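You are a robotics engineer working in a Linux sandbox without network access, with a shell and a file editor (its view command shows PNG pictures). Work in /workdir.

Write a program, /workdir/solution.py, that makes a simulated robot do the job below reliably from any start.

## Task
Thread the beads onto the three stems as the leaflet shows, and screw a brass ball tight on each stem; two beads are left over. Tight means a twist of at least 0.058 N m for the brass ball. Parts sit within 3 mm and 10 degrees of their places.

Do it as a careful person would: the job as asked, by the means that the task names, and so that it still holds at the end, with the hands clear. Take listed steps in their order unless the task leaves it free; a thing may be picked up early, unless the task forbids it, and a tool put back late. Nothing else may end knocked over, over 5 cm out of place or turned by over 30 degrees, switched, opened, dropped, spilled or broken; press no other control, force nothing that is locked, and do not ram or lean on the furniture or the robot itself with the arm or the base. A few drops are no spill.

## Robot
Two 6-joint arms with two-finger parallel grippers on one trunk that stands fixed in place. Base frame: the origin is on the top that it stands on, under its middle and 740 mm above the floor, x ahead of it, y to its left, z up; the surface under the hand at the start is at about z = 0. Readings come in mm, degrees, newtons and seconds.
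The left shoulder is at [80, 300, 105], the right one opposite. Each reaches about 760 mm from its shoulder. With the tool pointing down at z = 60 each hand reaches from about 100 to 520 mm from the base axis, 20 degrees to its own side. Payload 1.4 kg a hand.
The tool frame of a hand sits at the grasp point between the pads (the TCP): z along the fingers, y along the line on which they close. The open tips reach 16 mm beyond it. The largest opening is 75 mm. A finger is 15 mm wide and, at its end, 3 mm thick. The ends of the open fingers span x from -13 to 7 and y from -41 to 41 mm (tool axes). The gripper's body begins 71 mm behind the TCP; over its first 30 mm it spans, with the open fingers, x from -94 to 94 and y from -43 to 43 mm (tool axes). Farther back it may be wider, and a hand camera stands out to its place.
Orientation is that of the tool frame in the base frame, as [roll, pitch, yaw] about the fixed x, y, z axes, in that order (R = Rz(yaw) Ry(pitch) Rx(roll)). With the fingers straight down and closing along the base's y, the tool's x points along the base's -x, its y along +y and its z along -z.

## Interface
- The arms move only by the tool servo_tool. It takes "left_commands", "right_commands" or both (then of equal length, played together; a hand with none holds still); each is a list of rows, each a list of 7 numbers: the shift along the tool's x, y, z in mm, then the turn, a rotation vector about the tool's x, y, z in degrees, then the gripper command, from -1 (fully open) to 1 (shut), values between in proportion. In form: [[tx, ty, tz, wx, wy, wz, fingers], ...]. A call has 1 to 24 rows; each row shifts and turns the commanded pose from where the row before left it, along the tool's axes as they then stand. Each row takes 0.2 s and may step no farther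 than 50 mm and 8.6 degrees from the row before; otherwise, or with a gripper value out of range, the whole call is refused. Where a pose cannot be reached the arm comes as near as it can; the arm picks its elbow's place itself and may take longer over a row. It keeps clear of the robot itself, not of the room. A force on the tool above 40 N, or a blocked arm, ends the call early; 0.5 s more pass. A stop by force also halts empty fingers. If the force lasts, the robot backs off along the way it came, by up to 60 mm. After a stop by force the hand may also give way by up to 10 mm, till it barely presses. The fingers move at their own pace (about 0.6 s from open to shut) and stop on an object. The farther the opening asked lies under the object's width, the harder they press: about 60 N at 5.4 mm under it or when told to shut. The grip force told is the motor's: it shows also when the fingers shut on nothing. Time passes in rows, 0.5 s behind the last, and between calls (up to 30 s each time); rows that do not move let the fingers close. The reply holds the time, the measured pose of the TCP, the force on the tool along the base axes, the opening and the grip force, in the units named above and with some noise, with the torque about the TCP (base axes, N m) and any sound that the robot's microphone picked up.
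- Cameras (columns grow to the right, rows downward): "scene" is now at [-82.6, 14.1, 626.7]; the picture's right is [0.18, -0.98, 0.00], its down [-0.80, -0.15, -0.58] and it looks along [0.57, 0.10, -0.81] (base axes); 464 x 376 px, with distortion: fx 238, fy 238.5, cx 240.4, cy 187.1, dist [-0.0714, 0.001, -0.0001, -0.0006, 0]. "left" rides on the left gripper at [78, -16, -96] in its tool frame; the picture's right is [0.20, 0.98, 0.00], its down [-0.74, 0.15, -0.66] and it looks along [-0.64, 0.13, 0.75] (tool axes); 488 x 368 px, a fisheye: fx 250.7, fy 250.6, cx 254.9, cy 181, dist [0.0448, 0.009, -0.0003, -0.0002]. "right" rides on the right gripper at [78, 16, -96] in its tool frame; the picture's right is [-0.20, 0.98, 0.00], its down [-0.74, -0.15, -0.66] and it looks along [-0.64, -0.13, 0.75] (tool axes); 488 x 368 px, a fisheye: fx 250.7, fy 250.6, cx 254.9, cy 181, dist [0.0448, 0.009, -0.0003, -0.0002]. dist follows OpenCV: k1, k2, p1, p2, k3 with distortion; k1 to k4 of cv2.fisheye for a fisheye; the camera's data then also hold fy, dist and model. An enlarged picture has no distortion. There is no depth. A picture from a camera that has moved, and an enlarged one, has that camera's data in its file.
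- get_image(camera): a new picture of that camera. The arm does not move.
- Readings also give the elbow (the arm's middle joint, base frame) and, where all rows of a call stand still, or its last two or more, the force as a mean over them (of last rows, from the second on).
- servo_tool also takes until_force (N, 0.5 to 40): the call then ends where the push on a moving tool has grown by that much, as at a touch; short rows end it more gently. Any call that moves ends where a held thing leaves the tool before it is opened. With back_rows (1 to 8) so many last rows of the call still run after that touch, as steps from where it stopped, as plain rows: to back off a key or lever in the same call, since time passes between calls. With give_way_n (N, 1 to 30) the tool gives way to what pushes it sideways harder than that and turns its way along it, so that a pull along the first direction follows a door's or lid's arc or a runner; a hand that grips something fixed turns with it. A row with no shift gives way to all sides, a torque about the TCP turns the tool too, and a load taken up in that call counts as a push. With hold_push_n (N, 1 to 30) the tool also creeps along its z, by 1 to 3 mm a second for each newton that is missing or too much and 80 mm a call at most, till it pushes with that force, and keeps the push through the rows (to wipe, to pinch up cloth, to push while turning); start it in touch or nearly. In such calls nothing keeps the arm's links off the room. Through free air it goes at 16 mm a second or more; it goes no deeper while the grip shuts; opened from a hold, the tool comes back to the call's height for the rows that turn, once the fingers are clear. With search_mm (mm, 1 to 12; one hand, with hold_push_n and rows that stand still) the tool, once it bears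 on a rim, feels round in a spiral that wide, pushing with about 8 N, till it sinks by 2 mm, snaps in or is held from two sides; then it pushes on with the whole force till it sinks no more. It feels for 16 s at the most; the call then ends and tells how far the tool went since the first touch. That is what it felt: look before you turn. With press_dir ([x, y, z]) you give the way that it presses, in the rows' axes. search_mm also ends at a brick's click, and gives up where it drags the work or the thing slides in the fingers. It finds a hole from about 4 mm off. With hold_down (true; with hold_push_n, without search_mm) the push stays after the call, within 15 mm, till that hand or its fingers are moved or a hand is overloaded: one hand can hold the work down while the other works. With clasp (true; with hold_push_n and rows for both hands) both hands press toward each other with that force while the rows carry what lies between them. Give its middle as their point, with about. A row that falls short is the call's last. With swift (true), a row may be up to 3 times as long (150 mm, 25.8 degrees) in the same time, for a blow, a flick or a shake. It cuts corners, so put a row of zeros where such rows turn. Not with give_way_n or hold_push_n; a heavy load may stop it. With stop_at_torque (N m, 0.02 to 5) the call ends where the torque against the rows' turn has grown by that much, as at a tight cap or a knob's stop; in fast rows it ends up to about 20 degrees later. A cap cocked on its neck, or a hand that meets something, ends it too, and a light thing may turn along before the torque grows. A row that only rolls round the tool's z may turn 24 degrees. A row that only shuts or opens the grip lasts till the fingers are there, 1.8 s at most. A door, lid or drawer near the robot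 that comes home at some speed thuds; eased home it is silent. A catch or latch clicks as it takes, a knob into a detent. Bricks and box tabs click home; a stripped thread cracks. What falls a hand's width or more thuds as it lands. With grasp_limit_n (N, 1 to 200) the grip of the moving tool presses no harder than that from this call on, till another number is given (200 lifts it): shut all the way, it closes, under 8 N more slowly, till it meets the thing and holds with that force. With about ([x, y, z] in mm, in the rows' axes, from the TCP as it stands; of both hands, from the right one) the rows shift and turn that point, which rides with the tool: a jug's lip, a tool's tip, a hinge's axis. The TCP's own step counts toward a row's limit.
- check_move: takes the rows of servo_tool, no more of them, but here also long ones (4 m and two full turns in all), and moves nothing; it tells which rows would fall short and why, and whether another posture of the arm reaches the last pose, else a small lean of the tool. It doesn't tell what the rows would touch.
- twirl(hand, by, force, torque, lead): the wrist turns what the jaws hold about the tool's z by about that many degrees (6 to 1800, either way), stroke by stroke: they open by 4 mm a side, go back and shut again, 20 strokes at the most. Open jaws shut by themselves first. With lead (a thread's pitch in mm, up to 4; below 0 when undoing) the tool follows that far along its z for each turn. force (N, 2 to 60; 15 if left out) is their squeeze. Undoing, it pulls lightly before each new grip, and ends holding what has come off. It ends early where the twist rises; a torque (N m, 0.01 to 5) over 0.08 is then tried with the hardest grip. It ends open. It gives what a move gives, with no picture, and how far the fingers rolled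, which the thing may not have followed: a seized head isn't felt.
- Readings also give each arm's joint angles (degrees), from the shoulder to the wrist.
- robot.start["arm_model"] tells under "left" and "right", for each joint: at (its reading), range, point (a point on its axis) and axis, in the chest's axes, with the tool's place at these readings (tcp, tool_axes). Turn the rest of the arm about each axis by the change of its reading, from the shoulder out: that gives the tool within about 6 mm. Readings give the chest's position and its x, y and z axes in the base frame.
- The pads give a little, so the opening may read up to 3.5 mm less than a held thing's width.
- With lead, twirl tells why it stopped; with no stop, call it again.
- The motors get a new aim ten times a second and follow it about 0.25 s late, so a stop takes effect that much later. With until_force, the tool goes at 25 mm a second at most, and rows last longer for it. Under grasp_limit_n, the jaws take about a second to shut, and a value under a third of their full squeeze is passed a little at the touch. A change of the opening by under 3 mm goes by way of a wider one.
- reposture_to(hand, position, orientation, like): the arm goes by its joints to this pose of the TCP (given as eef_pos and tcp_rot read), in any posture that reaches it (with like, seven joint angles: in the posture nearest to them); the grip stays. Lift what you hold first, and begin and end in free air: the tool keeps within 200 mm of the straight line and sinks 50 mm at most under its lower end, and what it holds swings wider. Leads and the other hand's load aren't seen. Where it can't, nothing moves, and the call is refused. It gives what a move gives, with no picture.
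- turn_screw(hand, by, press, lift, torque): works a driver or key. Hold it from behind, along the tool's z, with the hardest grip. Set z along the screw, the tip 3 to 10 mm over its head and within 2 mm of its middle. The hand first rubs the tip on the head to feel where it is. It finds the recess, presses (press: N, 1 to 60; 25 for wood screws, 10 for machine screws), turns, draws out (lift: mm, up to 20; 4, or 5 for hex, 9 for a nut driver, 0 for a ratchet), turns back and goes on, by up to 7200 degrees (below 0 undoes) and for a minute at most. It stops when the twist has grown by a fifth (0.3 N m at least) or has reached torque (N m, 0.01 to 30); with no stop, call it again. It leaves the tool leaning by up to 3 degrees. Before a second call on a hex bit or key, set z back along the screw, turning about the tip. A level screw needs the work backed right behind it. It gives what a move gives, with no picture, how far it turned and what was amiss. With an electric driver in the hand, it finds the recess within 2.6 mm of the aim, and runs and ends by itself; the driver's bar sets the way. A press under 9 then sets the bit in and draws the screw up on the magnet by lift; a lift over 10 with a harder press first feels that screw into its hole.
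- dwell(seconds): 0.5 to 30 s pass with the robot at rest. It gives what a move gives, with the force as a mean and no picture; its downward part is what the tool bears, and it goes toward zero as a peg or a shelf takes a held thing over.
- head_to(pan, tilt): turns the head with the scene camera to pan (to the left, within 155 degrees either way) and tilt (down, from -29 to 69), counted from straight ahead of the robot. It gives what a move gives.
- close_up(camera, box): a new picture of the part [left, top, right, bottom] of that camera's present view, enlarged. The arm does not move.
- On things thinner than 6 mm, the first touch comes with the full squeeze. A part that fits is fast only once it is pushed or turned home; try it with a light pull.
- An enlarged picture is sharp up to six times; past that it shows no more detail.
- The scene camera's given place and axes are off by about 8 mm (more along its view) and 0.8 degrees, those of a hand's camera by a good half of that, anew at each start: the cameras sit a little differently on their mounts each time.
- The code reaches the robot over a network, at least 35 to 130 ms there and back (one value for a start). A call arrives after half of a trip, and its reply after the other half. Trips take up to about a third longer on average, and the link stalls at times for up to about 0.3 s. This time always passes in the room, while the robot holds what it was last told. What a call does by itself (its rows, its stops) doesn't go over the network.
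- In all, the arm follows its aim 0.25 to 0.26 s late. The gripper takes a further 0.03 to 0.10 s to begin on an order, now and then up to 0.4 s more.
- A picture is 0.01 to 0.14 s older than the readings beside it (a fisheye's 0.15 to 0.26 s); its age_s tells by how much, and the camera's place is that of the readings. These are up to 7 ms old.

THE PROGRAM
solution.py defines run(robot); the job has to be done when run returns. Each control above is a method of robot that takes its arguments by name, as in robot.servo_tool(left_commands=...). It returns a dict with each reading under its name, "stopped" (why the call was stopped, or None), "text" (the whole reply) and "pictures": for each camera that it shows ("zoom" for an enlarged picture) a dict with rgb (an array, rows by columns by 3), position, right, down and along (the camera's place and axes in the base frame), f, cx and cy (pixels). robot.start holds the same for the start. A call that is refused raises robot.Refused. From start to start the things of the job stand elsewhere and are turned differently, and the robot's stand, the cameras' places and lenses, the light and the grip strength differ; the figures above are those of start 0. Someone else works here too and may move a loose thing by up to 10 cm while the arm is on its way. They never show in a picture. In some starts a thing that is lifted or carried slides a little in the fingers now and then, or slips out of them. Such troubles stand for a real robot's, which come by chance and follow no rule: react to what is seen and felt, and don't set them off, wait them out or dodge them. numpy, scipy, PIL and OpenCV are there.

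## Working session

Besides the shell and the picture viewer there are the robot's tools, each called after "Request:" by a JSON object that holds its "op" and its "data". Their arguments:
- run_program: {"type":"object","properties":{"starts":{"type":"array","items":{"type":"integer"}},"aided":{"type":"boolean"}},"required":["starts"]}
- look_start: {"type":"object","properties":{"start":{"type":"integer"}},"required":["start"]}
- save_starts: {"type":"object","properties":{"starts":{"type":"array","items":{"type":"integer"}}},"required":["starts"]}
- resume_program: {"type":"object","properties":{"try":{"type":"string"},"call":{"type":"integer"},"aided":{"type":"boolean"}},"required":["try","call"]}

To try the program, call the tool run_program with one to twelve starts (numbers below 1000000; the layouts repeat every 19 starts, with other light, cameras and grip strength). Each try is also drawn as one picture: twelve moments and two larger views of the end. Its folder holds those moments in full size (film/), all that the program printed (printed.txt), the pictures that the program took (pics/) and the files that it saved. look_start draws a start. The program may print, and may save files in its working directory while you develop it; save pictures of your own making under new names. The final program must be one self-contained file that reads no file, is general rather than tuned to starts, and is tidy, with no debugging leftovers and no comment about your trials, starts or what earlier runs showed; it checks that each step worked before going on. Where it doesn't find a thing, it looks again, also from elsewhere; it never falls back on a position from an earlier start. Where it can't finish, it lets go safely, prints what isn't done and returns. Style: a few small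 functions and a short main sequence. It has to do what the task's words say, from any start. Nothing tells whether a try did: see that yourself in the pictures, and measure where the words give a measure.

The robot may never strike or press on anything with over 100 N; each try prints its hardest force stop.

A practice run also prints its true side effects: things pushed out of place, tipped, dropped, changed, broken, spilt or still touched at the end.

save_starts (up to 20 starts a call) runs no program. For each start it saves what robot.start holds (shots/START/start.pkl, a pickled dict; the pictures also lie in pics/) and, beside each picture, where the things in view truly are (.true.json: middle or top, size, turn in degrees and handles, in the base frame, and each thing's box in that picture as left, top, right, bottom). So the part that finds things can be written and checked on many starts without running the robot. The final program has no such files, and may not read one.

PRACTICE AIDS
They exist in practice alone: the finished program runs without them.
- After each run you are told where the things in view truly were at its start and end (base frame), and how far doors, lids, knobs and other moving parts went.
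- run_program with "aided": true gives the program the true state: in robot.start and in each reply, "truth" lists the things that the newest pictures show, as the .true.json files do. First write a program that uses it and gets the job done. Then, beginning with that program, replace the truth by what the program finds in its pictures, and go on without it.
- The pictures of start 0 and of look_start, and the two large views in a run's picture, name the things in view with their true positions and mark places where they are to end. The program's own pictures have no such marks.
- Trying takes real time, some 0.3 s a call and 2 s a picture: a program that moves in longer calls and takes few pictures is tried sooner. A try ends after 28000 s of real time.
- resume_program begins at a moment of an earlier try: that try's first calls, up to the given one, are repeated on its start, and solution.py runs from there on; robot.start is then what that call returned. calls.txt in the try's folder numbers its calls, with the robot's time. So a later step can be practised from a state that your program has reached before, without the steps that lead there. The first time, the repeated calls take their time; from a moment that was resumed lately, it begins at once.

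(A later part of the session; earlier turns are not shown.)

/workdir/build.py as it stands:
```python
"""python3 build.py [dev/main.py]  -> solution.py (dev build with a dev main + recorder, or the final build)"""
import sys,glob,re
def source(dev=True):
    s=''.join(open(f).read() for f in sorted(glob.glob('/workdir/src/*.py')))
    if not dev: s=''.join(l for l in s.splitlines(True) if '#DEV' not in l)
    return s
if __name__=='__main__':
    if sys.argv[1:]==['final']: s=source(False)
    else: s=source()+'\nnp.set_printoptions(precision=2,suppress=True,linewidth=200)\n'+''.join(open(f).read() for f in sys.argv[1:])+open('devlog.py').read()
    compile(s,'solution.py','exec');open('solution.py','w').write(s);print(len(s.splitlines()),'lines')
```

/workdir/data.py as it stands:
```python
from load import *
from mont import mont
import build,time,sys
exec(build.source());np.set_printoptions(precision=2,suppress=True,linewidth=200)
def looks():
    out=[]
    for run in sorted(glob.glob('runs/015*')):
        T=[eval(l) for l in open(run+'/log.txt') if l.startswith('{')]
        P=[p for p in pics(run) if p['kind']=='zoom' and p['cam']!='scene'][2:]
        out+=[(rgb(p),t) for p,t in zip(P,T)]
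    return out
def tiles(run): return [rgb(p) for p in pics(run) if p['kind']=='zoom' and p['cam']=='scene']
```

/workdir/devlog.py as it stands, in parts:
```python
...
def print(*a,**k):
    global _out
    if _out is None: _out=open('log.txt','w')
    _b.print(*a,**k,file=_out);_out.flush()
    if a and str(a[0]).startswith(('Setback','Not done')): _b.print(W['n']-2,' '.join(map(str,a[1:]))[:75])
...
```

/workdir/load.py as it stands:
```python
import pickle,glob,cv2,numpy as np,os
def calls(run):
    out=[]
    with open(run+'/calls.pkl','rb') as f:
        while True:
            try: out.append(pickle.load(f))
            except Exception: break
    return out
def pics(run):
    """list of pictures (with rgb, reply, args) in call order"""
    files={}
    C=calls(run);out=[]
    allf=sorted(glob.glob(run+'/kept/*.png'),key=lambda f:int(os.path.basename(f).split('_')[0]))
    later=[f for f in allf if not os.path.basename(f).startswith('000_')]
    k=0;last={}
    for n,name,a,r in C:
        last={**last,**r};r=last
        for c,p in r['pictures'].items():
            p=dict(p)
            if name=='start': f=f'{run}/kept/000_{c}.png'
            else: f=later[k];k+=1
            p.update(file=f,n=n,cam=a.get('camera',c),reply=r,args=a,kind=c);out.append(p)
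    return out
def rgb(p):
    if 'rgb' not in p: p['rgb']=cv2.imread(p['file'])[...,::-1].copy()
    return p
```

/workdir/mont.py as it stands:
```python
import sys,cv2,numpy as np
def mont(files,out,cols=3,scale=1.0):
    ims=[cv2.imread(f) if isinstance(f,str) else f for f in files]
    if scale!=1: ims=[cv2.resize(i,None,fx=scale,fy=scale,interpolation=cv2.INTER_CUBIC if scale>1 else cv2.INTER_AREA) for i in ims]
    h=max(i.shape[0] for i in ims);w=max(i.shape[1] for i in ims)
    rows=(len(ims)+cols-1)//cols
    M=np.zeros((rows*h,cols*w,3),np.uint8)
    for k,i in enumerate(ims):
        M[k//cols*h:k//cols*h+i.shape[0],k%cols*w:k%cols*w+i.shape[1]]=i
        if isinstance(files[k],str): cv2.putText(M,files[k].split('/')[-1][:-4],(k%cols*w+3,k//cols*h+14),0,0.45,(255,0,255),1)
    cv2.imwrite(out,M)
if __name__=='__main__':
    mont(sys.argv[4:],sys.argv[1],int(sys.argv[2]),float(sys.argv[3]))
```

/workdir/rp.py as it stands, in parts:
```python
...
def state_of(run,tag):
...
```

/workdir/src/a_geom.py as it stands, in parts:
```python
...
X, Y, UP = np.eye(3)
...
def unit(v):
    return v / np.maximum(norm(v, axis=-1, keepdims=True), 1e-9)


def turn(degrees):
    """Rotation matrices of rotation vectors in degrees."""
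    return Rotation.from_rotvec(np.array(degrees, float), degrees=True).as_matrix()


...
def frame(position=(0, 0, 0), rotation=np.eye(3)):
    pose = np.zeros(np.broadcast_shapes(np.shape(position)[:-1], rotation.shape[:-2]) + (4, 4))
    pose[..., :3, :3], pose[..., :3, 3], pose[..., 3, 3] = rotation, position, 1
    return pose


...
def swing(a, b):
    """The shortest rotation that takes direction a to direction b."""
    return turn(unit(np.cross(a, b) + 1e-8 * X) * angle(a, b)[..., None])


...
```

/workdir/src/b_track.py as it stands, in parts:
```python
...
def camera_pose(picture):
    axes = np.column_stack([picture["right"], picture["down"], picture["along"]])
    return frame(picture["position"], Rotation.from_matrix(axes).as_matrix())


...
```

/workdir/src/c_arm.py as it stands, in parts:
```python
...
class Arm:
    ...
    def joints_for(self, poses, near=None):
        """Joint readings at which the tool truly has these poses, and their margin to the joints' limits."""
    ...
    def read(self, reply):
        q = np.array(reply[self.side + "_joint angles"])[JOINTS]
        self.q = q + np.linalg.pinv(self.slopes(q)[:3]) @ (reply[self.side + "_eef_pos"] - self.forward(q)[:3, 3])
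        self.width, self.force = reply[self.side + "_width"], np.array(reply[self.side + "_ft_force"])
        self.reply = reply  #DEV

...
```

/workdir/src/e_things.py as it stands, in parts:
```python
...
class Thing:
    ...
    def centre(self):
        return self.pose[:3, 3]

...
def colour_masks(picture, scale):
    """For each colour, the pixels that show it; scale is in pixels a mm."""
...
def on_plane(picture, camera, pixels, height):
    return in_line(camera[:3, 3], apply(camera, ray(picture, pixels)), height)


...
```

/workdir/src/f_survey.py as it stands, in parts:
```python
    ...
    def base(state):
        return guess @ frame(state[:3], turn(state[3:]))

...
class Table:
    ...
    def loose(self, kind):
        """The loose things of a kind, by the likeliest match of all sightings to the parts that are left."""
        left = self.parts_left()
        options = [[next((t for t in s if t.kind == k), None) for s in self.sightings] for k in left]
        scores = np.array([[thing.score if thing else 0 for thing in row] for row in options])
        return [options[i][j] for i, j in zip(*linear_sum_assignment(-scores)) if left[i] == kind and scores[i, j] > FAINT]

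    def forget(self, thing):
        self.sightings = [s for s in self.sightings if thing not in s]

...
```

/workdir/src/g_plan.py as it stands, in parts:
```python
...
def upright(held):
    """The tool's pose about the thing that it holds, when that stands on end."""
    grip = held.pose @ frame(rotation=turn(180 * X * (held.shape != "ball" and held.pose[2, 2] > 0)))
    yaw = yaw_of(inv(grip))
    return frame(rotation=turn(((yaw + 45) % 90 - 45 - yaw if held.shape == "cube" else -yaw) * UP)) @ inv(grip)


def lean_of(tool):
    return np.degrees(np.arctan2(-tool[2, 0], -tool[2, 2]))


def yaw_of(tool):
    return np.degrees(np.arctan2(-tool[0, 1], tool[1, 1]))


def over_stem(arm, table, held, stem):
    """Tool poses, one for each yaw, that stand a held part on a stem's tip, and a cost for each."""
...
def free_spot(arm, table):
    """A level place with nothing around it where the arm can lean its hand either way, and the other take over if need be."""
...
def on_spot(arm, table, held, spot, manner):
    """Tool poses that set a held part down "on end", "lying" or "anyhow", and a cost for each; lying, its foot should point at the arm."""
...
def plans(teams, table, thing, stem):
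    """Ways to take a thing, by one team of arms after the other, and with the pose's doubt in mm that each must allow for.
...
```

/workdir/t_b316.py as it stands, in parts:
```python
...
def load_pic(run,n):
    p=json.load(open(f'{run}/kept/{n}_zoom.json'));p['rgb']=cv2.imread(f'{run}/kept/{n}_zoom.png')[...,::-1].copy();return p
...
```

View /workdir/v/a.png

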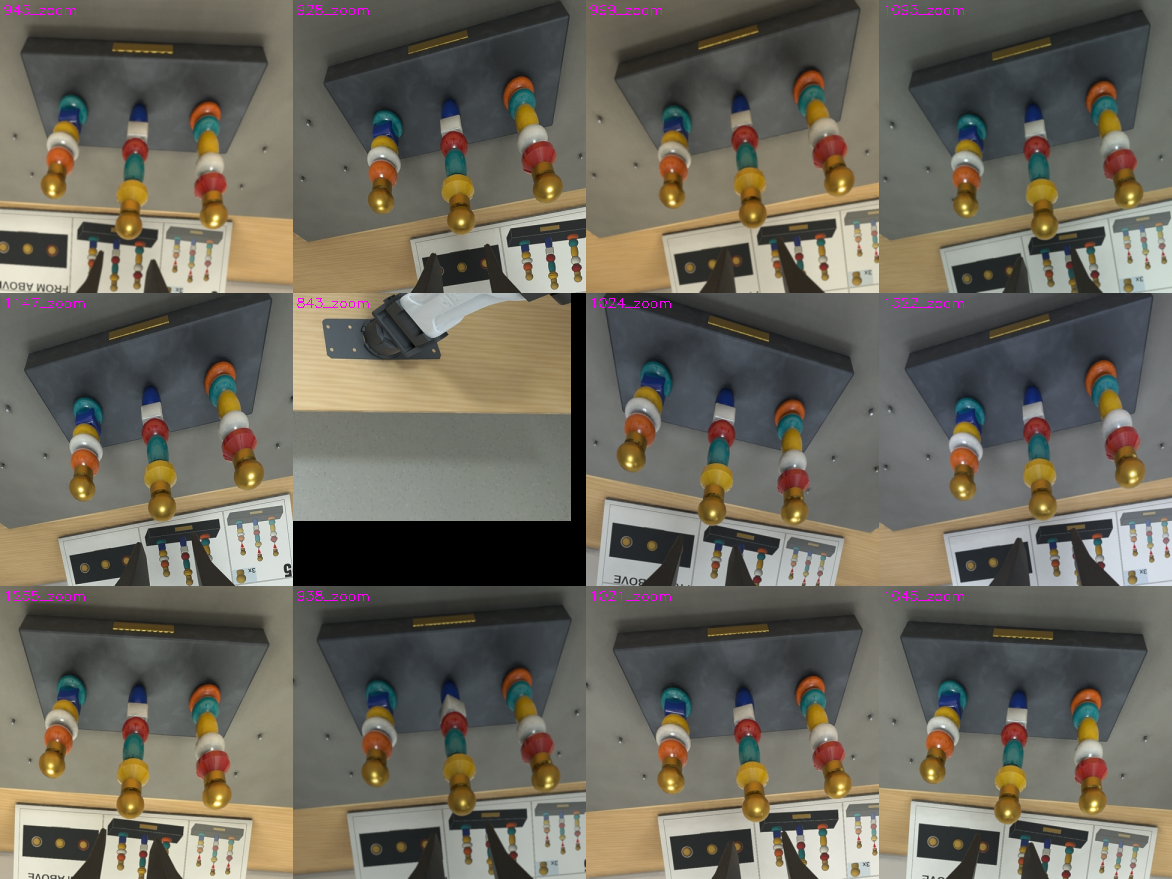

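```bash
cd /workdir && export OMP_NUM_THREADS=1 OPENBLAS_NUM_THREADS=1 && ls runs/035_start318/kept | grep _zoom.png | sort -n | awk -F_ '$1>=366 && $1<=600' | tr '\n' ' '; fs=$(ls runs/035_start318/kept | grep _zoom.png | sort -n | awk -F_ '$1>=366 && $1<=470 {print "runs/035_start318/kept/"$0}'); python3 mont.py v/a.png 6 0.45 $fs
```

```text
368_zoom.png 380_zoom.png 391_zoom.png 407_zoom.png 416_zoom.png 430_zoom.png 437_zoom.png 451_zoom.png 458_zoom.png 473_zoom.png 474_zoom.png 475_zoom.png 476_zoom.png 477_zoom.png 478_zoom.png 479_zoom.png 480_zoom.png 481_zoom.png 482_zoom.png 486_zoom.png 492_zoom.png 500_zoom.png 508_zoom.png 521_zoom.png 531_zoom.png 544_zoom.png 552_zoom.png 565_zoom.png 573_zoom.png 587_zoom.png 588_zoom.png 589_zoom.png 590_zoom.png 591_zoom.png 592_zoom.png 593_zoom.png 594_zoom.png 595_zoom.png 596_zoom.png 600_zoom.png 
```

View /workdir/v/a.png

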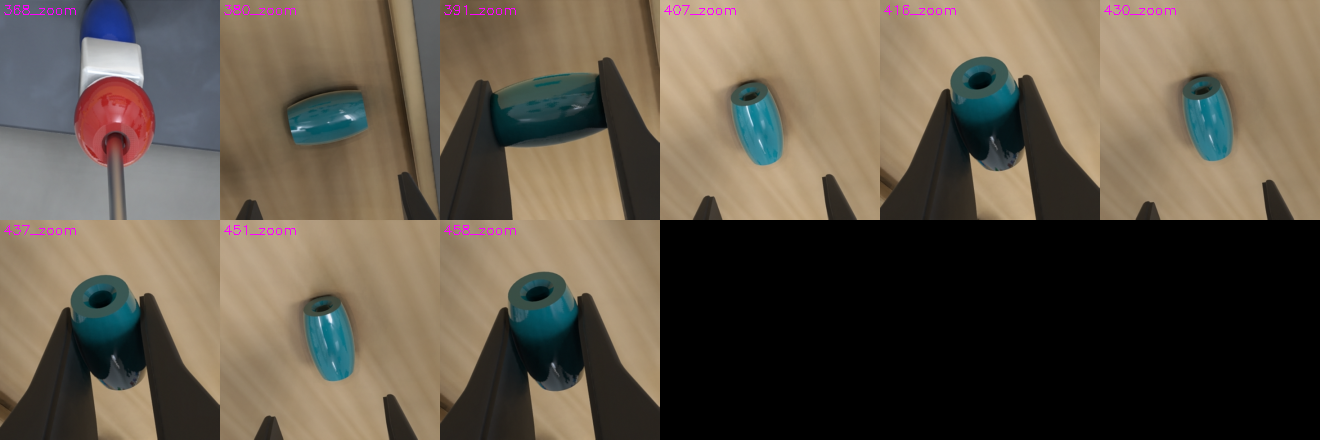

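```bash
cd /workdir && export OMP_NUM_THREADS=1 OPENBLAS_NUM_THREADS=1 && cat rp.py; ls runs/035_start318 ; cat > t_318.py <<'E'
exec(open('rp.py').read())
import json
run='runs/035_start318'
for n in (380,391,407,416,430,437,451,458,486,492,500,508,521,531,544,552,565,573,600):
    p=json.load(open(f'{run}/kept/{n}_zoom.json'))
    print(n,np.round(p['position']),np.round(p['along'],2),np.round(p['right'],2))
E
python3 t_318.py; sed -n 364,470p runs/035_start318/calls.txt | awk '{printf "%s %s %s | ", $1,$2,$4}'; fs=$(ls runs/035_start318/kept | grep _zoom.png | sort -n | awk -F_ '($1>=486 && $1<=573) || ($1>=600 && $1<=660) {print "runs/035_start318/kept/"$0}'); python3 mont.py v/a.png 6 0.45 $fs
```

```text
"""replay helpers: L=looks_of(run); arm,table=world_of(run,L[i])"""
exec(open('data.py').read())
def looks_of(run):
    out=[]
    with open(run+'/looks.pkl','rb') as f:
        while True:
            try: out.append(pickle.load(f))
            except Exception: return out
_P={}
def world_of(run,l):
    if run not in _P: _P[run]=(calls(run)[0][3],{p['n']:p for p in pics(run) if p['kind']=='zoom'})
    start,P=_P[run];pic=rgb(P[l['n']])
    class R:
        def close_up(**k): return {'pictures':{'zoom':pic}}
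    for c,p in start['pictures'].items(): p['rgb']=np.zeros((376,464,3) if c=='scene' else (368,488,3),np.uint8)
    R.start=start;a=Arm(R,l['side']);a.q,a.errors,a.width=l['q'],l['errors'],l['width']
    t=Table();t.base,t.board=l['base'],l['board'];t.eye=frame([-80,0,626]);t.stacks=[[Thing(*x) for x in s] for s in l.get('stacks',[[],[],[]])];return a,t,pic
def state_of(run,tag):
    d=pickle.load(open(f'{run}/states/{tag}.pkl','rb'));start=calls(run)[0][3]
    for c,p in start['pictures'].items(): p['rgb']=np.zeros((376,464,3) if c=='scene' else (368,488,3),np.uint8)
    class R: pass
    R.start=start;arms=[Arm(R,s) for s in('left','right')];t=Table()
    for a,x in zip(arms,d['arms']):
        for k,v in x.items(): setattr(a,k,v if k!='held' else v and Thing(*v))
    for k,v in d['table'].items(): setattr(t,k,v)
    t.stacks=[[Thing(*x) for x in s] for s in d['stacks']];t.sightings=[[Thing(*x) for x in s] for s in d['sightings']]
    return arms,t
calls.txt
film
film.png
kept
pics
printed.txt
solution.py
380 [ 212. -248.  154.] [-0.14 -0.74 -0.65] [ 0.96 -0.26  0.08]
391 [ 213. -226.  138.] [-0.16 -0.84 -0.53] [ 0.96 -0.25  0.1 ]
407 [  78. -192.  147.] [ 0.37  0.7  -0.61] [-0.85  0.52  0.08]
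416 [  84. -194.  146.] [ 0.36  0.71 -0.6 ] [-0.86  0.5   0.08]
430 [  78. -192.  148.] [ 0.38  0.7  -0.6 ] [-0.85  0.52  0.08]
437 [  77. -192.  147.] [ 0.38  0.7  -0.6 ] [-0.85  0.53  0.08]
451 [  78. -193.  147.] [ 0.37  0.7  -0.61] [-0.85  0.52  0.08]
458 [  78. -194.  147.] [ 0.37  0.71 -0.6 ] [-0.86  0.51  0.08]
486 [ 186. -189.  232.] [ 0.93  0.22 -0.3 ] [-0.18  0.97  0.14]
492 [184. -95. 234.] [ 0.84 -0.42 -0.35] [0.5  0.85 0.15]
500 [  82. -193.  148.] [ 0.35  0.72 -0.61] [-0.87  0.48  0.07]
508 [  79. -192.  147.] [ 0.36  0.71 -0.6 ] [-0.86  0.5   0.08]
521 [  78. -193.  148.] [ 0.37  0.71 -0.6 ] [-0.85  0.52  0.08]
531 [  78. -192.  146.] [ 0.37  0.71 -0.6 ] [-0.85  0.52  0.08]
544 [  78. -192.  147.] [ 0.37  0.71 -0.6 ] [-0.85  0.51  0.08]
552 [  78. -192.  147.] [ 0.37  0.71 -0.6 ] [-0.85  0.51  0.08]
565 [  79. -193.  148.] [ 0.37  0.71 -0.6 ] [-0.85  0.52  0.08]
573 [  78. -193.  147.] [ 0.37  0.71 -0.6 ] [-0.85  0.52  0.08]
600 [ 186. -190.  232.] [ 0.93  0.22 -0.31] [-0.19  0.97  0.14]
364 595.5 close_up | 365 604.5 check_move | 366 607.5 check_move | 367 610.1 servo_tool | 368 611.5 servo_tool | 369 612.9 servo_tool | 370 614.7 servo_tool | 371 617.5 servo_tool | 372 617.5 close_up | 373 618.8 check_move | 374 619.6 reposture_to | 375 621.6 servo_tool | 376 624.2 servo_tool | 377 625.5 servo_tool | 378 626.5 servo_tool | 379 629.3 servo_tool | 380 632.9 check_move | 381 636.5 check_move | 382 637.8 servo_tool | 383 638.5 reposture_to | 384 640.6 servo_tool | 385 640.6 close_up | 386 646.9 check_move | 387 649.9 check_move | 388 652.5 servo_tool | 389 653.9 servo_tool | 390 655.8 servo_tool | 391 658.6 servo_tool | 392 658.7 close_up | 393 659.7 check_move | 394 660.5 reposture_to | 395 662.5 servo_tool | 396 665.1 servo_tool | 397 666.5 servo_tool | 398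 667.3 servo_tool | 399 670.1 servo_tool | 400 673.4 check_move | 401 676.9 check_move | 402 678.2 servo_tool | 403 679.0 reposture_to | 404 681.0 servo_tool | 405 681.1 close_up | 406 686.7 check_move | 407 689.8 check_move | 408 692.4 servo_tool | 409 693.8 servo_tool | 410 695.6 servo_tool | 411 698.4 servo_tool | 412 698.4 close_up | 413 699.5 check_move | 414 700.3 reposture_to | 415 702.3 servo_tool | 416 704.9 servo_tool | 417 706.3 servo_tool | 418 707.1 servo_tool | 419 709.9 servo_tool | 420 712.3 servo_tool | 421 713.1 reposture_to | 422 714.0 servo_tool | 423 719.3 servo_tool | 424 720.1 servo_tool | 425 720.2 get_image | 426 720.3 close_up | 427 720.4 close_up | 428 720.4 close_up | 429 720.5 close_up | 430 720.6 close_up | 431 720.7 close_up | 432 720.8 close_up | 433 720.8 close_up | 434 720.9 close_up | 435 722.8 close_up | 436 730.4 check_move | 437 731.2 reposture_to | 438 735.4 servo_tool | 439 735.5 close_up | 440 736.0 check_move | 441 736.8 reposture_to | 442 737.9 servo_tool | 443 739.9 servo_tool | 444 741.9 servo_tool | 445 741.9 close_up | 446 745.6 check_move | 447 749.0 check_move | 448 749.8 servo_tool | 449 750.6 reposture_to | 450 751.5 servo_tool | 451 754.9 servo_tool | 452 757.6 servo_tool | 453 757.6 close_up | 454 763.7 check_move | 455 766.4 check_move | 456 768.9 servo_tool | 457 770.3 servo_tool | 458 772.1 servo_tool | 459 774.9 servo_tool | 460 775.0 close_up | 461 775.9 check_move | 462 776.6 reposture_to | 463 778.7 servo_tool | 464 781.3 servo_tool | 465 782.6 servo_tool | 466 783.6 servo_tool | 467 786.4 servo_tool | 468 789.8 check_move | 469 793.1 check_move | 470 794.4 servo_tool | 
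```

View /workdir/v/a.png

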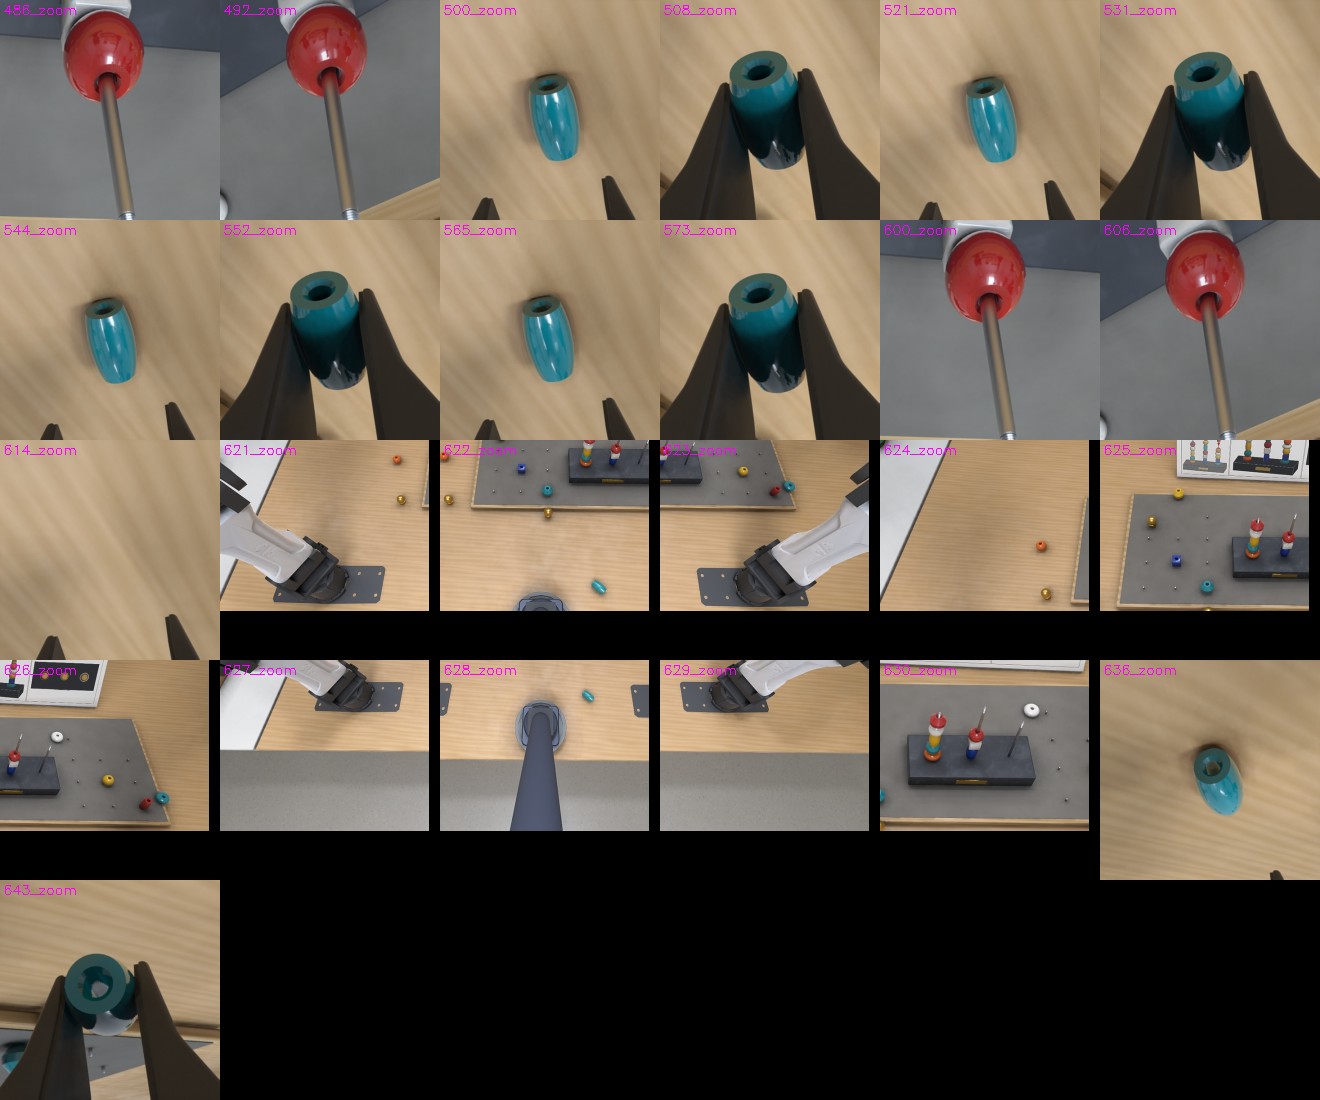

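```bash
cd /workdir && cat t_spot.py; cat data.py | head -40; ls shots | tr '\n' ' '; ls runs | grep -v '^03[345]' | tr '\n' ' '
```

```text
exec(open('rp.py').read())
for run in sorted(glob.glob('runs/02[89]_*')):
    try: arms,t=state_of(run,'0_0')
    except Exception: continue
    print(run,int(run.split('start')[1])%19,t.base[:2,3].round(),[(free_spot(a,t),cdist(COLUMNS[:,:2],[free_spot(a,t)[:2]]).round().ravel()) for a in arms])
from load import *
from mont import mont
import build,time,sys
exec(build.source());np.set_printoptions(precision=2,suppress=True,linewidth=200)
def looks():
    out=[]
    for run in sorted(glob.glob('runs/015*')):
        T=[eval(l) for l in open(run+'/log.txt') if l.startswith('{')]
        P=[p for p in pics(run) if p['kind']=='zoom' and p['cam']!='scene'][2:]
        out+=[(rgb(p),t) for p,t in zip(P,T)]
    return out
def tiles(run): return [rgb(p) for p in pics(run) if p['kind']=='zoom' and p['cam']=='scene']
0 1 10 11 12 13 14 15 16 17 18 2 3 4 5 6 7 8 9 002_start1 003_start0 004_start1 004_start11 004_start13 004_start14 004_start15 004_start18 004_start2 004_start3 004_start4 004_start5 004_start7 004_start9 005_start0 006_start0 007_start20 007_start30 007_start33 008_start19 009_start19 009_start21 009_start24 009_start25 010_start0 011_start0 012_start0 013_start0 014_start0 015_start39 015_start41 015_start43 015_start49 015_start50 015_start52 016_start18 017_start18 018_start0 018_start1 018_start11 018_start3 019_start0 019_start1 019_start11 019_start3 020_start0 020_start1 020_start11 020_start3 021_start1 022_start1 023_start1 024_start0 024_start11 025_start58 025_start59 025_start60 025_start61 025_start62 025_start64 025_start66 025_start69 025_start71 025_start72 025_start73 025_start75 026_start0 027_start78 027_start80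 027_start81 027_start82 027_start83 027_start85 027_start87 027_start88 027_start89 027_start90 027_start91 027_start94 028_start100 028_start101 028_start103 028_start105 028_start106 028_start109 028_start111 028_start112 028_start95 028_start96 028_start97 028_start98 029_start115 029_start117 029_start119 029_start120 029_start124 029_start125 029_start127 029_start128 029_start129 029_start130 029_start131 029_start132 030_start119 030_start120 030_start124 030_start129 030_start131 030_start132 031_start191 031_start193 031_start195 031_start196 031_start200 031_start201 031_start202 031_start203 031_start204 031_start205 031_start207 031_start208 032_start209 032_start210 032_start211 032_start213 032_start215 032_start216 032_start217 032_start218 032_start221 032_start224 032_start225 032_start226 
```

Request:
{"op": "save_starts", "data": {"starts": [315,316,318]}}

```text
shots/315: start.pkl, pics/000_scene.true.json, pics/000_right.true.json, pics/000_left.true.json
shots/316: start.pkl, pics/000_scene.true.json, pics/000_right.true.json, pics/000_left.true.json
shots/318: start.pkl, pics/000_scene.true.json, pics/000_right.true.json, pics/000_left.true.json
```

```bash
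cd /workdir && export OMP_NUM_THREADS=1 OPENBLAS_NUM_THREADS=1 && python3 - <<'E'
import json
for s in (315,316,318):
    t=json.load(open(f'shots/{s}/pics/000_scene.true.json'))
    print(s)
    T=t if isinstance(t,list) else t.get('things',t)
    for x in T: print('  ',{k:v for k,v in x.items() if k in('name','middle','top','turn')})
E
for r in runs/03[12]_*; do n=${r##*start}; echo -n "$r:$((n%19)) "; done; ls runs/032_start215/states | head -50 | tr '\n' ' '; cat dev/state.py
```

```text
315
   {'name': 'orange disc bead'}
   {'name': 'teal round bead'}
   {'name': 'yellow barrel bead'}
   {'name': 'white round bead'}
   {'name': 'red double-cone bead'}
   {'name': 'blue barrel bead'}
   {'name': 'white cube bead'}
   {'name': 'red round bead'}
   {'name': 'teal barrel bead'}
   {'name': 'yellow double-cone bead'}
   {'name': 'teal disc bead'}
   {'name': 'blue cube bead'}
   {'name': 'yellow round bead'}
   {'name': 'white disc bead'}
   {'name': 'orange round bead'}
   {'name': 'brass ball'}
316
   {'name': 'orange disc bead'}
   {'name': 'teal round bead'}
   {'name': 'yellow barrel bead'}
   {'name': 'white round bead'}
   {'name': 'red double-cone bead'}
   {'name': 'blue barrel bead'}
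   {'name': 'white cube bead'}
   {'name': 'red round bead'}
   {'name': 'teal barrel bead'}
   {'name': 'yellow double-cone bead'}
   {'name': 'teal disc bead'}
   {'name': 'blue cube bead'}
   {'name': 'yellow round bead'}
   {'name': 'white disc bead'}
   {'name': 'orange round bead'}
   {'name': 'brass ball'}
318
   {'name': 'orange disc bead'}
   {'name': 'teal round bead'}
   {'name': 'yellow barrel bead'}
   {'name': 'white round bead'}
   {'name': 'red double-cone bead'}
   {'name': 'blue barrel bead'}
   {'name': 'white cube bead'}
   {'name': 'red round bead'}
   {'name': 'teal barrel bead'}
   {'name': 'yellow double-cone bead'}
   {'name': 'teal disc bead'}
   {'name': 'blue cube bead'}
   {'name': 'yellow round bead'}
   {'name': 'white disc bead'}
   {'name': 'orange round bead'}
   {'name': 'brass ball'}
runs/031_start191:1 runs/031_start193:3 runs/031_start195:5 runs/031_start196:6 runs/031_start200:10 runs/031_start201:11 runs/031_start202:12 runs/031_start203:13 runs/031_start204:14 runs/031_start205:15 runs/031_start207:17 runs/031_start208:18 runs/032_start209:0 runs/032_start210:1 runs/032_start211:2 runs/032_start213:4 runs/032_start215:6 runs/032_start216:7 runs/032_start217:8 runs/032_start218:9 runs/032_start221:12 runs/032_start224:15 runs/032_start225:16 runs/032_start226:17 -1_0.pkl 0_0.pkl 0_1.pkl 0_2.pkl 0_3.pkl 0_4.pkl 0_5.pkl 1_0.pkl import pickle,base64
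W={'n':0}
def dump_state(arms,table,tag,**extra):
    d=dict(n=REC.n,arms=[{**{k:getattr(a,k) for k in ('errors','spread','aim','grip','q','width')},'held':a.held and (a.held.kind,a.held.pose)} for a in arms],
        table={k:getattr(table,k) for k in ('base','board','leaflet','eye')},stacks=[[(t.kind,t.pose) for t in s] for s in table.stacks],
        sightings=[[(t.kind,t.pose,t.score) for t in s] for s in table.sightings],base0=table.board,**extra)
    import os;os.makedirs('states',exist_ok=True);pickle.dump(d,open(f'states/{tag}.pkl','wb'))
def STEP(arms,table,step,what,again):
    W['table']=table;W['n']+=not again;tag=f"{W['n']-2}_{again}"
    print('STEP',tag,step.__name__,what,'t',max(a.reply['time'] for a in arms),'call',REC.n,_t.strftime('%H:%M:%S'));dump_state(arms,table,tag)
    W['fails']=W.get('fails',0)+bool(again)
    if W['fails']>W.get('most',99): raise RuntimeError('too many setbacks')
def true_place(kind,near):
    B0=W['table'].board;b=B0[:3,3];B=np.array([min((315,265),key=lambda x:abs(x-b[0])),min((55,5,-45,-95,-145),key=lambda y:abs(y-b[1])),0.])
    T=[(apply(B0,np.array(t['centre'])-B+3.5*UP*(kind==BALL)),t) for t in REC.truth if t['name'].startswith(' '.join(kind))]
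    T=[t for t in T if norm(t[0]-near)<25]
    return T[0] if T else (None,None)
def CHECK(arm,thing,what,prior):
    F=arm.tool() if what=='hand' else np.eye(4);at=apply(F,thing.centre);t,full=true_place(thing.kind,at);way=unit(at-arm.camera()[:3,3]);tb=W['table']
    pickle.dump(dict(what=what,n=REC.n,side=arm.side,kind=thing.kind,pose=thing.pose,score=thing.score,truth=t,full=full,q=arm.q,tool=arm.tool(),errors=arm.errors,width=arm.width,prior=(prior.kind,prior.pose),shown=len(SHOWN),stacks=[[(x.kind,x.pose) for x in s] for s in tb.stacks],base=tb.base,board=tb.board),open('looks.pkl','ab'))
    if t is None: return
    d=(t-at)@way;print('   TRUE',what,thing.kind,'depth',round(d,1),'across',t-at-d*way,'tilt',full['tilt'],round(angle((F@thing.pose)[:3,2],UP)))
```

```bash
cd /workdir && export OMP_NUM_THREADS=1 OPENBLAS_NUM_THREADS=1 && ls runs/031_start204/states | tr '\n' ' '; cat > t_318b.py <<'E'
exec(open('rp.py').read())
arms,t=state_of('runs/031_start204','8_0')
print(t.base[:3,3],[ (s[0].kind,s[0].centre.round()) for s in t.sightings])
for a in arms: print(a.side,free_spot(a,t),a.errors)
arm=arms[1];kind=('teal','barrel')
old=t.loose(kind)[0];t.forget(old)
spot=free_spot(arm,t)
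for at in (spot,np.array([162,-32,0.])):
  way=unit((at-arm.points[0])*[1,1,0])
  for da in (0,-8,8):
    th=Thing(kind,frame(at+7.95*UP,swing(UP,turn(da*UP)@way)),50);t.sightings.append([th])
    print('at',at,da,norm((at-arm.points[0])[:2]).round())
    for i,(w,doubt) in enumerate(plans([[arm],[arms[0]]],t,th,1)):
        if i>5: break
        sp=free_spot(w.arm,t)
        print('  ',w.arm.side,'cost',round(w.cost,1),'lean',round(lean_of(w.tool)),'yaw',round(yaw_of(w.tool)),'uplean',round(lean_of(upright(w.held))),'stem',over_stem(w.arm,t,w.held,1)[1].min().round(1),'end',on_spot(w.arm,t,w.held,sp,'on end')[1].min().round(1),'lying',on_spot(w.arm,t,w.held,sp,'lying')[1].min().round(1),doubt,w.arm.joints_for(w.tool)[0].round())
    t.forget(th)
E
python3 t_318b.py
```

```text
-1_0.pkl 0_0.pkl 10_0.pkl 11_0.pkl 12_0.pkl 13_0.pkl 14_0.pkl 15_0.pkl 16_0.pkl 17_0.pkl 18_0.pkl 19_0.pkl 1_0.pkl 20_0.pkl 21_0.pkl 2_0.pkl 3_0.pkl 4_0.pkl 5_0.pkl 6_0.pkl 7_0.pkl 8_0.pkl 8_1.pkl 9_0.pkl [ 322.95 -143.46    0.  ] [(('teal', 'disc'), array([ 281., -428.,   17.])), (('teal', 'barrel'), array([ 203., -340.,    8.])), (('red', 'barrel'), array([ 265., -389.,   24.])), (('orange', 'round'), array([352., 220.,   9.])), (('yellow', 'double-cone'), array([475.,  50.,  21.])), (('yellow', 'round'), array([ 317., -334.,   21.])), (('brass', 'ball'), array([243., 191.,  16.])), (('yellow', 'barrel'), array([217., -11.,  12.])), (('brass', 'ball'), array([400.,  96.,  28.])), (('white', 'disc'), array([ 63., 497.,  10.])), (('white', 'disc'), array([ 423., -254.,   17.])), (('white', 'disc'), array([206., -97.,  12.])), (('white', 'disc'), array([ 228., -254.,   12.])), (('blue', 'cube'), array([311.,  53.,  20.])), (('teal', 'double-cone'), array([258.,  -4.,  21.])), (('white', 'cube'), array([236.,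 107.,  20.])), (('white', 'cube'), array([218., -90.,   8.]))]
left [145.  60.   0.] [ 0.43  0.06  0.28 -0.55  2.36  0.27  0.08 -0.    0.   -0.04  0.11  0.09  3.37 -2.65 -0.49 -0.23  0.3   1.99 -0.22  0.05  0.72]
right [145. -75.   0.] [ 1.18 -0.5   0.54  2.45  2.06  0.47  0.08  0.05 -0.01  0.03  0.06 -0.02 20.63  2.27 -1.83 -1.37 -1.24  4.38 -0.04 -0.04 -0.21]
at [145. -75.   0.] 0 240.0
   right cost 19.2 lean 35 yaw 69 uplean -55 stem inf end 6.4 lying 6.5 7 [ 74. -29. 154.  17.  91.   5.]
   right cost 23.7 lean 30 yaw 69 uplean -60 stem inf end 11.2 lying 6.0 7 [ 74. -24. 150.  22.  91.   5.]
   right cost 18.7 lean 10 yaw 69 uplean -80 stem inf end inf lying 6.2 7 [ 72.  -3. 131.  39.  89.   4.]
   right cost 18.7 lean 25 yaw 69 uplean -65 stem inf end inf lying 6.1 7 [ 73. -19. 145.  26.  90.   4.]
   right cost 18.8 lean 20 yaw 69 uplean -70 stem inf end inf lying 6.0 7 [ 73. -14. 141.  31.  90.   4.]
   right cost 18.9 lean 5 yaw 69 uplean -85 stem inf end inf lying 6.3 7 [ 72.   1. 127.  44.  88.   4.]
at [145. -75.   0.] -8 240.0
   right cost 19.1 lean 35 yaw 61 uplean -55 stem inf end 6.4 lying 6.5 7 [ 77. -28. 153.  18.  98.  14.]
   right cost 23.7 lean 30 yaw 61 uplean -60 stem inf end 11.2 lying 6.0 7 [ 76. -23. 149.  22.  96.  13.]
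   right cost 18.6 lean 10 yaw 61 uplean -80 stem inf end inf lying 6.2 7 [ 72.  -3. 131.  40.  90.  11.]
   right cost 18.7 lean 25 yaw 61 uplean -65 stem inf end inf lying 6.1 7 [ 75. -18. 145.  27.  94.  13.]
   right cost 18.7 lean 20 yaw 61 uplean -70 stem inf end inf lying 6.0 7 [ 74. -13. 140.  31.  93.  12.]
   right cost 18.9 lean 5 yaw 61 uplean -85 stem inf end inf lying 6.3 7 [ 71.   1. 127.  44.  89.  11.]
at [145. -75.   0.] 8 240.0
   right cost 19.2 lean 35 yaw 77 uplean -55 stem inf end 6.4 lying 6.5 7 [ 71. -29. 154.  17.  85.  -4.]
   right cost 23.7 lean 30 yaw 77 uplean -60 stem inf end 11.2 lying 6.0 7 [ 72. -24. 150.  22.  86.  -4.]
   right cost 18.7 lean 10 yaw 77 uplean -80 stem inf end inf lying 6.2 7 [ 73.  -3. 131.  39.  87.  -4.]
   right cost 18.8 lean 25 yaw 77 uplean -65 stem inf end inf lying 6.1 7 [ 72. -19. 145.  26.  86.  -4.]
   right cost 18.8 lean 20 yaw 77 uplean -70 stem inf end inf lying 6.0 7 [ 72. -14. 141.  31.  87.  -4.]
   right cost 19.0 lean 5 yaw 77 uplean -85 stem inf end inf lying 6.3 7 [ 73.   1. 127.  44.  88.  -4.]
at [162. -32.   0.] 0 287.0
   right cost 17.4 lean 40 yaw 69 uplean -50 stem inf end 4.7 lying 7.3 7 [ 73. -19. 151.   5.  91.   4.]
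   right cost 19.2 lean 35 yaw 69 uplean -55 stem inf end 6.4 lying 6.5 7 [ 73. -15. 146.  12.  91.   4.]
   right cost 23.7 lean 30 yaw 69 uplean -60 stem inf end 11.2 lying 6.0 7 [ 73. -11. 142.  17.  90.   4.]
   right cost 18.8 lean 25 yaw 69 uplean -65 stem inf end inf lying 6.1 7 [ 72.  -7. 136.  23.  90.   3.]
   right cost 18.8 lean 10 yaw 69 uplean -80 stem inf end inf lying 6.2 7 [ 72.   7. 121.  40.  89.   3.]
   right cost 18.9 lean 20 yaw 69 uplean -70 stem inf end inf lying 6.0 7 [ 72.  -3. 132.  29.  89.   3.]
at [162. -32.   0.] -8 287.0
   right cost 17.4 lean 40 yaw 61 uplean -50 stem inf end 4.7 lying 7.3 7 [ 76. -19. 151.   6.  98.  12.]
   right cost 19.1 lean 35 yaw 61 uplean -55 stem inf end 6.4 lying 6.5 7 [ 75. -15. 146.  12.  97.  12.]
   right cost 23.7 lean 30 yaw 61 uplean -60 stem inf end 11.2 lying 6.0 7 [ 74. -11. 141.  18.  95.  12.]
   right cost 18.8 lean 25 yaw 61 uplean -65 stem inf end inf lying 6.1 7 [ 73.  -7. 136.  24.  94.  12.]
   right cost 18.8 lean 10 yaw 61 uplean -80 stem inf end inf lying 6.2 7 [ 71.   7. 121.  40.  90.  11.]
   right cost 18.8 lean 20 yaw 61 uplean -70 stem inf end inf lying 6.0 7 [ 73.  -3. 131.  29.  92.  11.]
at [162. -32.   0.] 8 287.0
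   right cost 17.4 lean 40 yaw 77 uplean -50 stem inf end 4.7 lying 7.3 7 [ 70. -19. 151.   5.  84.  -5.]
   right cost 19.2 lean 35 yaw 77 uplean -55 stem inf end 6.4 lying 6.5 7 [ 70. -15. 146.  12.  85.  -5.]
   right cost 23.8 lean 30 yaw 77 uplean -60 stem inf end 11.2 lying 6.0 7 [ 71. -11. 142.  17.  85.  -5.]
   right cost 18.8 lean 25 yaw 77 uplean -65 stem inf end inf lying 6.1 7 [ 71.  -7. 136.  23.  86.  -5.]
   right cost 18.9 lean 10 yaw 77 uplean -80 stem inf end inf lying 6.2 7 [ 72.   7. 121.  40.  87.  -4.]
   right cost 18.9 lean 20 yaw 77 uplean -70 stem inf end inf lying 6.0 7 [ 71.  -3. 132.  29.  86.  -5.]
```

```bash
cd /workdir && export OMP_NUM_THREADS=1 OPENBLAS_NUM_THREADS=1 && cat > t_318.py <<'E'
exec(open('t_b316.py').read().split("if __name__")[0])
run='runs/035_start318'
for n in (407,430,451,500,565,636):
    p=load_pic(run,n);m=colour_masks(p,6)['teal'];c=np.array(np.nonzero(m)).mean(1)[::-1]
    at=on_plane(p,camera_pose(p),c,8);print(n,at,norm(at[:2]-[60,-300]))
E
python3 t_318.py; python3 - <<'E'
import json
t=json.load(open('/workdir/shots/318/pics/000_scene.true.json'))
print(t[0] if isinstance(t,list) else t)
E
python3 mont.py v/a.png 3 1.0 runs/035_start318/kept/47[3-8]_zoom.png
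```

```text
407 [ 126.92 -104.19    8.  ] 206.9314503372206
430 [ 122.43 -104.13    8.  ] 205.58155493438397
451 [ 122.83 -103.12    8.  ] 206.6596318072148
500 [ 121.93 -100.56    8.  ] 208.83619798726107
565 [ 123.3  -102.69    8.  ] 207.21960742405872
636 [ 41.57 -97.73   8.  ] 203.11137739567974
{'time_s': 0.0, 'things': [{'name': 'orange disc bead', 'centre': [255.0, 45.0, 18.0], 'size': [25.0, 25.0, 11.0], 'yaw': -90.0, 'tilt': 0, 'foot_top_z': [12.0, 23.0], 'box': [197, 182, 206, 189]}, {'name': 'teal round bead', 'centre': [189.0, -291.0, 10.0], 'size': [21.0, 21.0, 18.0], 'yaw': 136.0, 'tilt': 118, 'foot_top_z': [-5.0, 25.0], 'box': [312, 188, 319, 195]}, {'name': 'yellow barrel bead', 'centre': [410.0, -443.0, 13.0], 'size': [16.0, 16.0, 25.0], 'yaw': -121.0, 'tilt': 0, 'foot_top_z': [0.0, 25.0]}, {'name': 'white round bead', 'centre': [416.0, -344.0, 21.0], 'size': [21.0, 21.0, 18.0], 'yaw': -3.0, 'tilt': 0, 'foot_top_z': [12.0, 30.0], 'box': [307, 128, 313, 134]}, {'name': 'red double-cone bead', 'centre': [308.0, -10.0, 22.0], 'size': [22.0, 22.0, 19.0], 'yaw': -90.0, 'tilt': 0, 'foot_top_z': [12.0, 31.0], 'box': [215, 165, 222, 172]}, {'name': 'blue barrel bead', 'centre': [308.0, -280.0, 25.0], 'size': [16.0, 16.0, 25.0], 'yaw': -90.0, 'tilt': 0, 'foot_top_z': [12.0, 37.0], 'box': [298, 153, 304, 162]}, {'name': 'white cube bead', 'centre': [308.0, 100.0, 20.0], 'size': [16.0, 16.0, 16.0], 'yaw': -90.0, 'tilt': 0, 'foot_top_z': [12.0, 28.0], 'box': [179, 170, 185, 176]}, {'name': 'red round bead', 'centre': [255.0, 100.0, 21.0], 'size': [21.0, 21.0, 18.0], 'yaw': -90.0, 'tilt': 0, 'foot_top_z': [12.0, 30.0], 'box': [179, 184, 186, 191]}, {'name': 'teal barrel bead', 'centre': [194.0, -342.0, 8.0], 'size': [16.0, 16.0, 25.0], 'yaw': 87.0, 'tilt': 87, 'foot_top_z':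 [-2.0, 18.0], 'box': [326, 184, 331, 193]}, {'name': 'yellow double-cone bead', 'centre': [468.0, 48.0, 22.0], 'size': [22.0, 22.0, 19.0], 'yaw': 130.0, 'tilt': 0, 'foot_top_z': [12.0, 31.0]}, {'name': 'teal disc bead', 'centre': [272.0, -430.0, 18.0], 'size': [25.0, 25.0, 11.0], 'yaw': -106.0, 'tilt': 0, 'foot_top_z': [12.0, 23.0]}, {'name': 'blue cube bead', 'centre': [308.0, 45.0, 20.0], 'size': [16.0, 16.0, 16.0], 'yaw': -90.0, 'tilt': 0, 'foot_top_z': [12.0, 28.0], 'box': [197, 167, 204, 174]}, {'name': 'yellow round bead', 'centre': [308.0, -335.0, 21.0], 'size': [21.0, 21.0, 18.0], 'yaw': -90.0, 'tilt': 0, 'foot_top_z': [12.0, 30.0], 'box': [314, 153, 320, 160]}, {'name': 'white disc bead', 'centre': [416.0, -256.0, 18.0], 'size': [25.0, 25.0, 11.0], 'yaw': -166.0, 'tilt': 0, 'foot_top_z': [12.0, 23.0], 'box': [282, 131, 289, 137]}, {'name': 'orange round bead', 'centre': [346.0, 218.0, 9.0], 'size': [21.0, 21.0, 18.0], 'yaw': 25.0, 'tilt': 0, 'foot_top_z': [0.0, 18.0], 'box': [142, 166, 149, 173]}, {'name': 'brass ball', 'centre': [393.0, 95.0, 25.0], 'size': [18.0, 18.0, 26.0], 'yaw': 18.0, 'tilt': 0, 'foot_top_z': [12.0, 38.0], 'box': [180, 146, 186, 153]}]}
```

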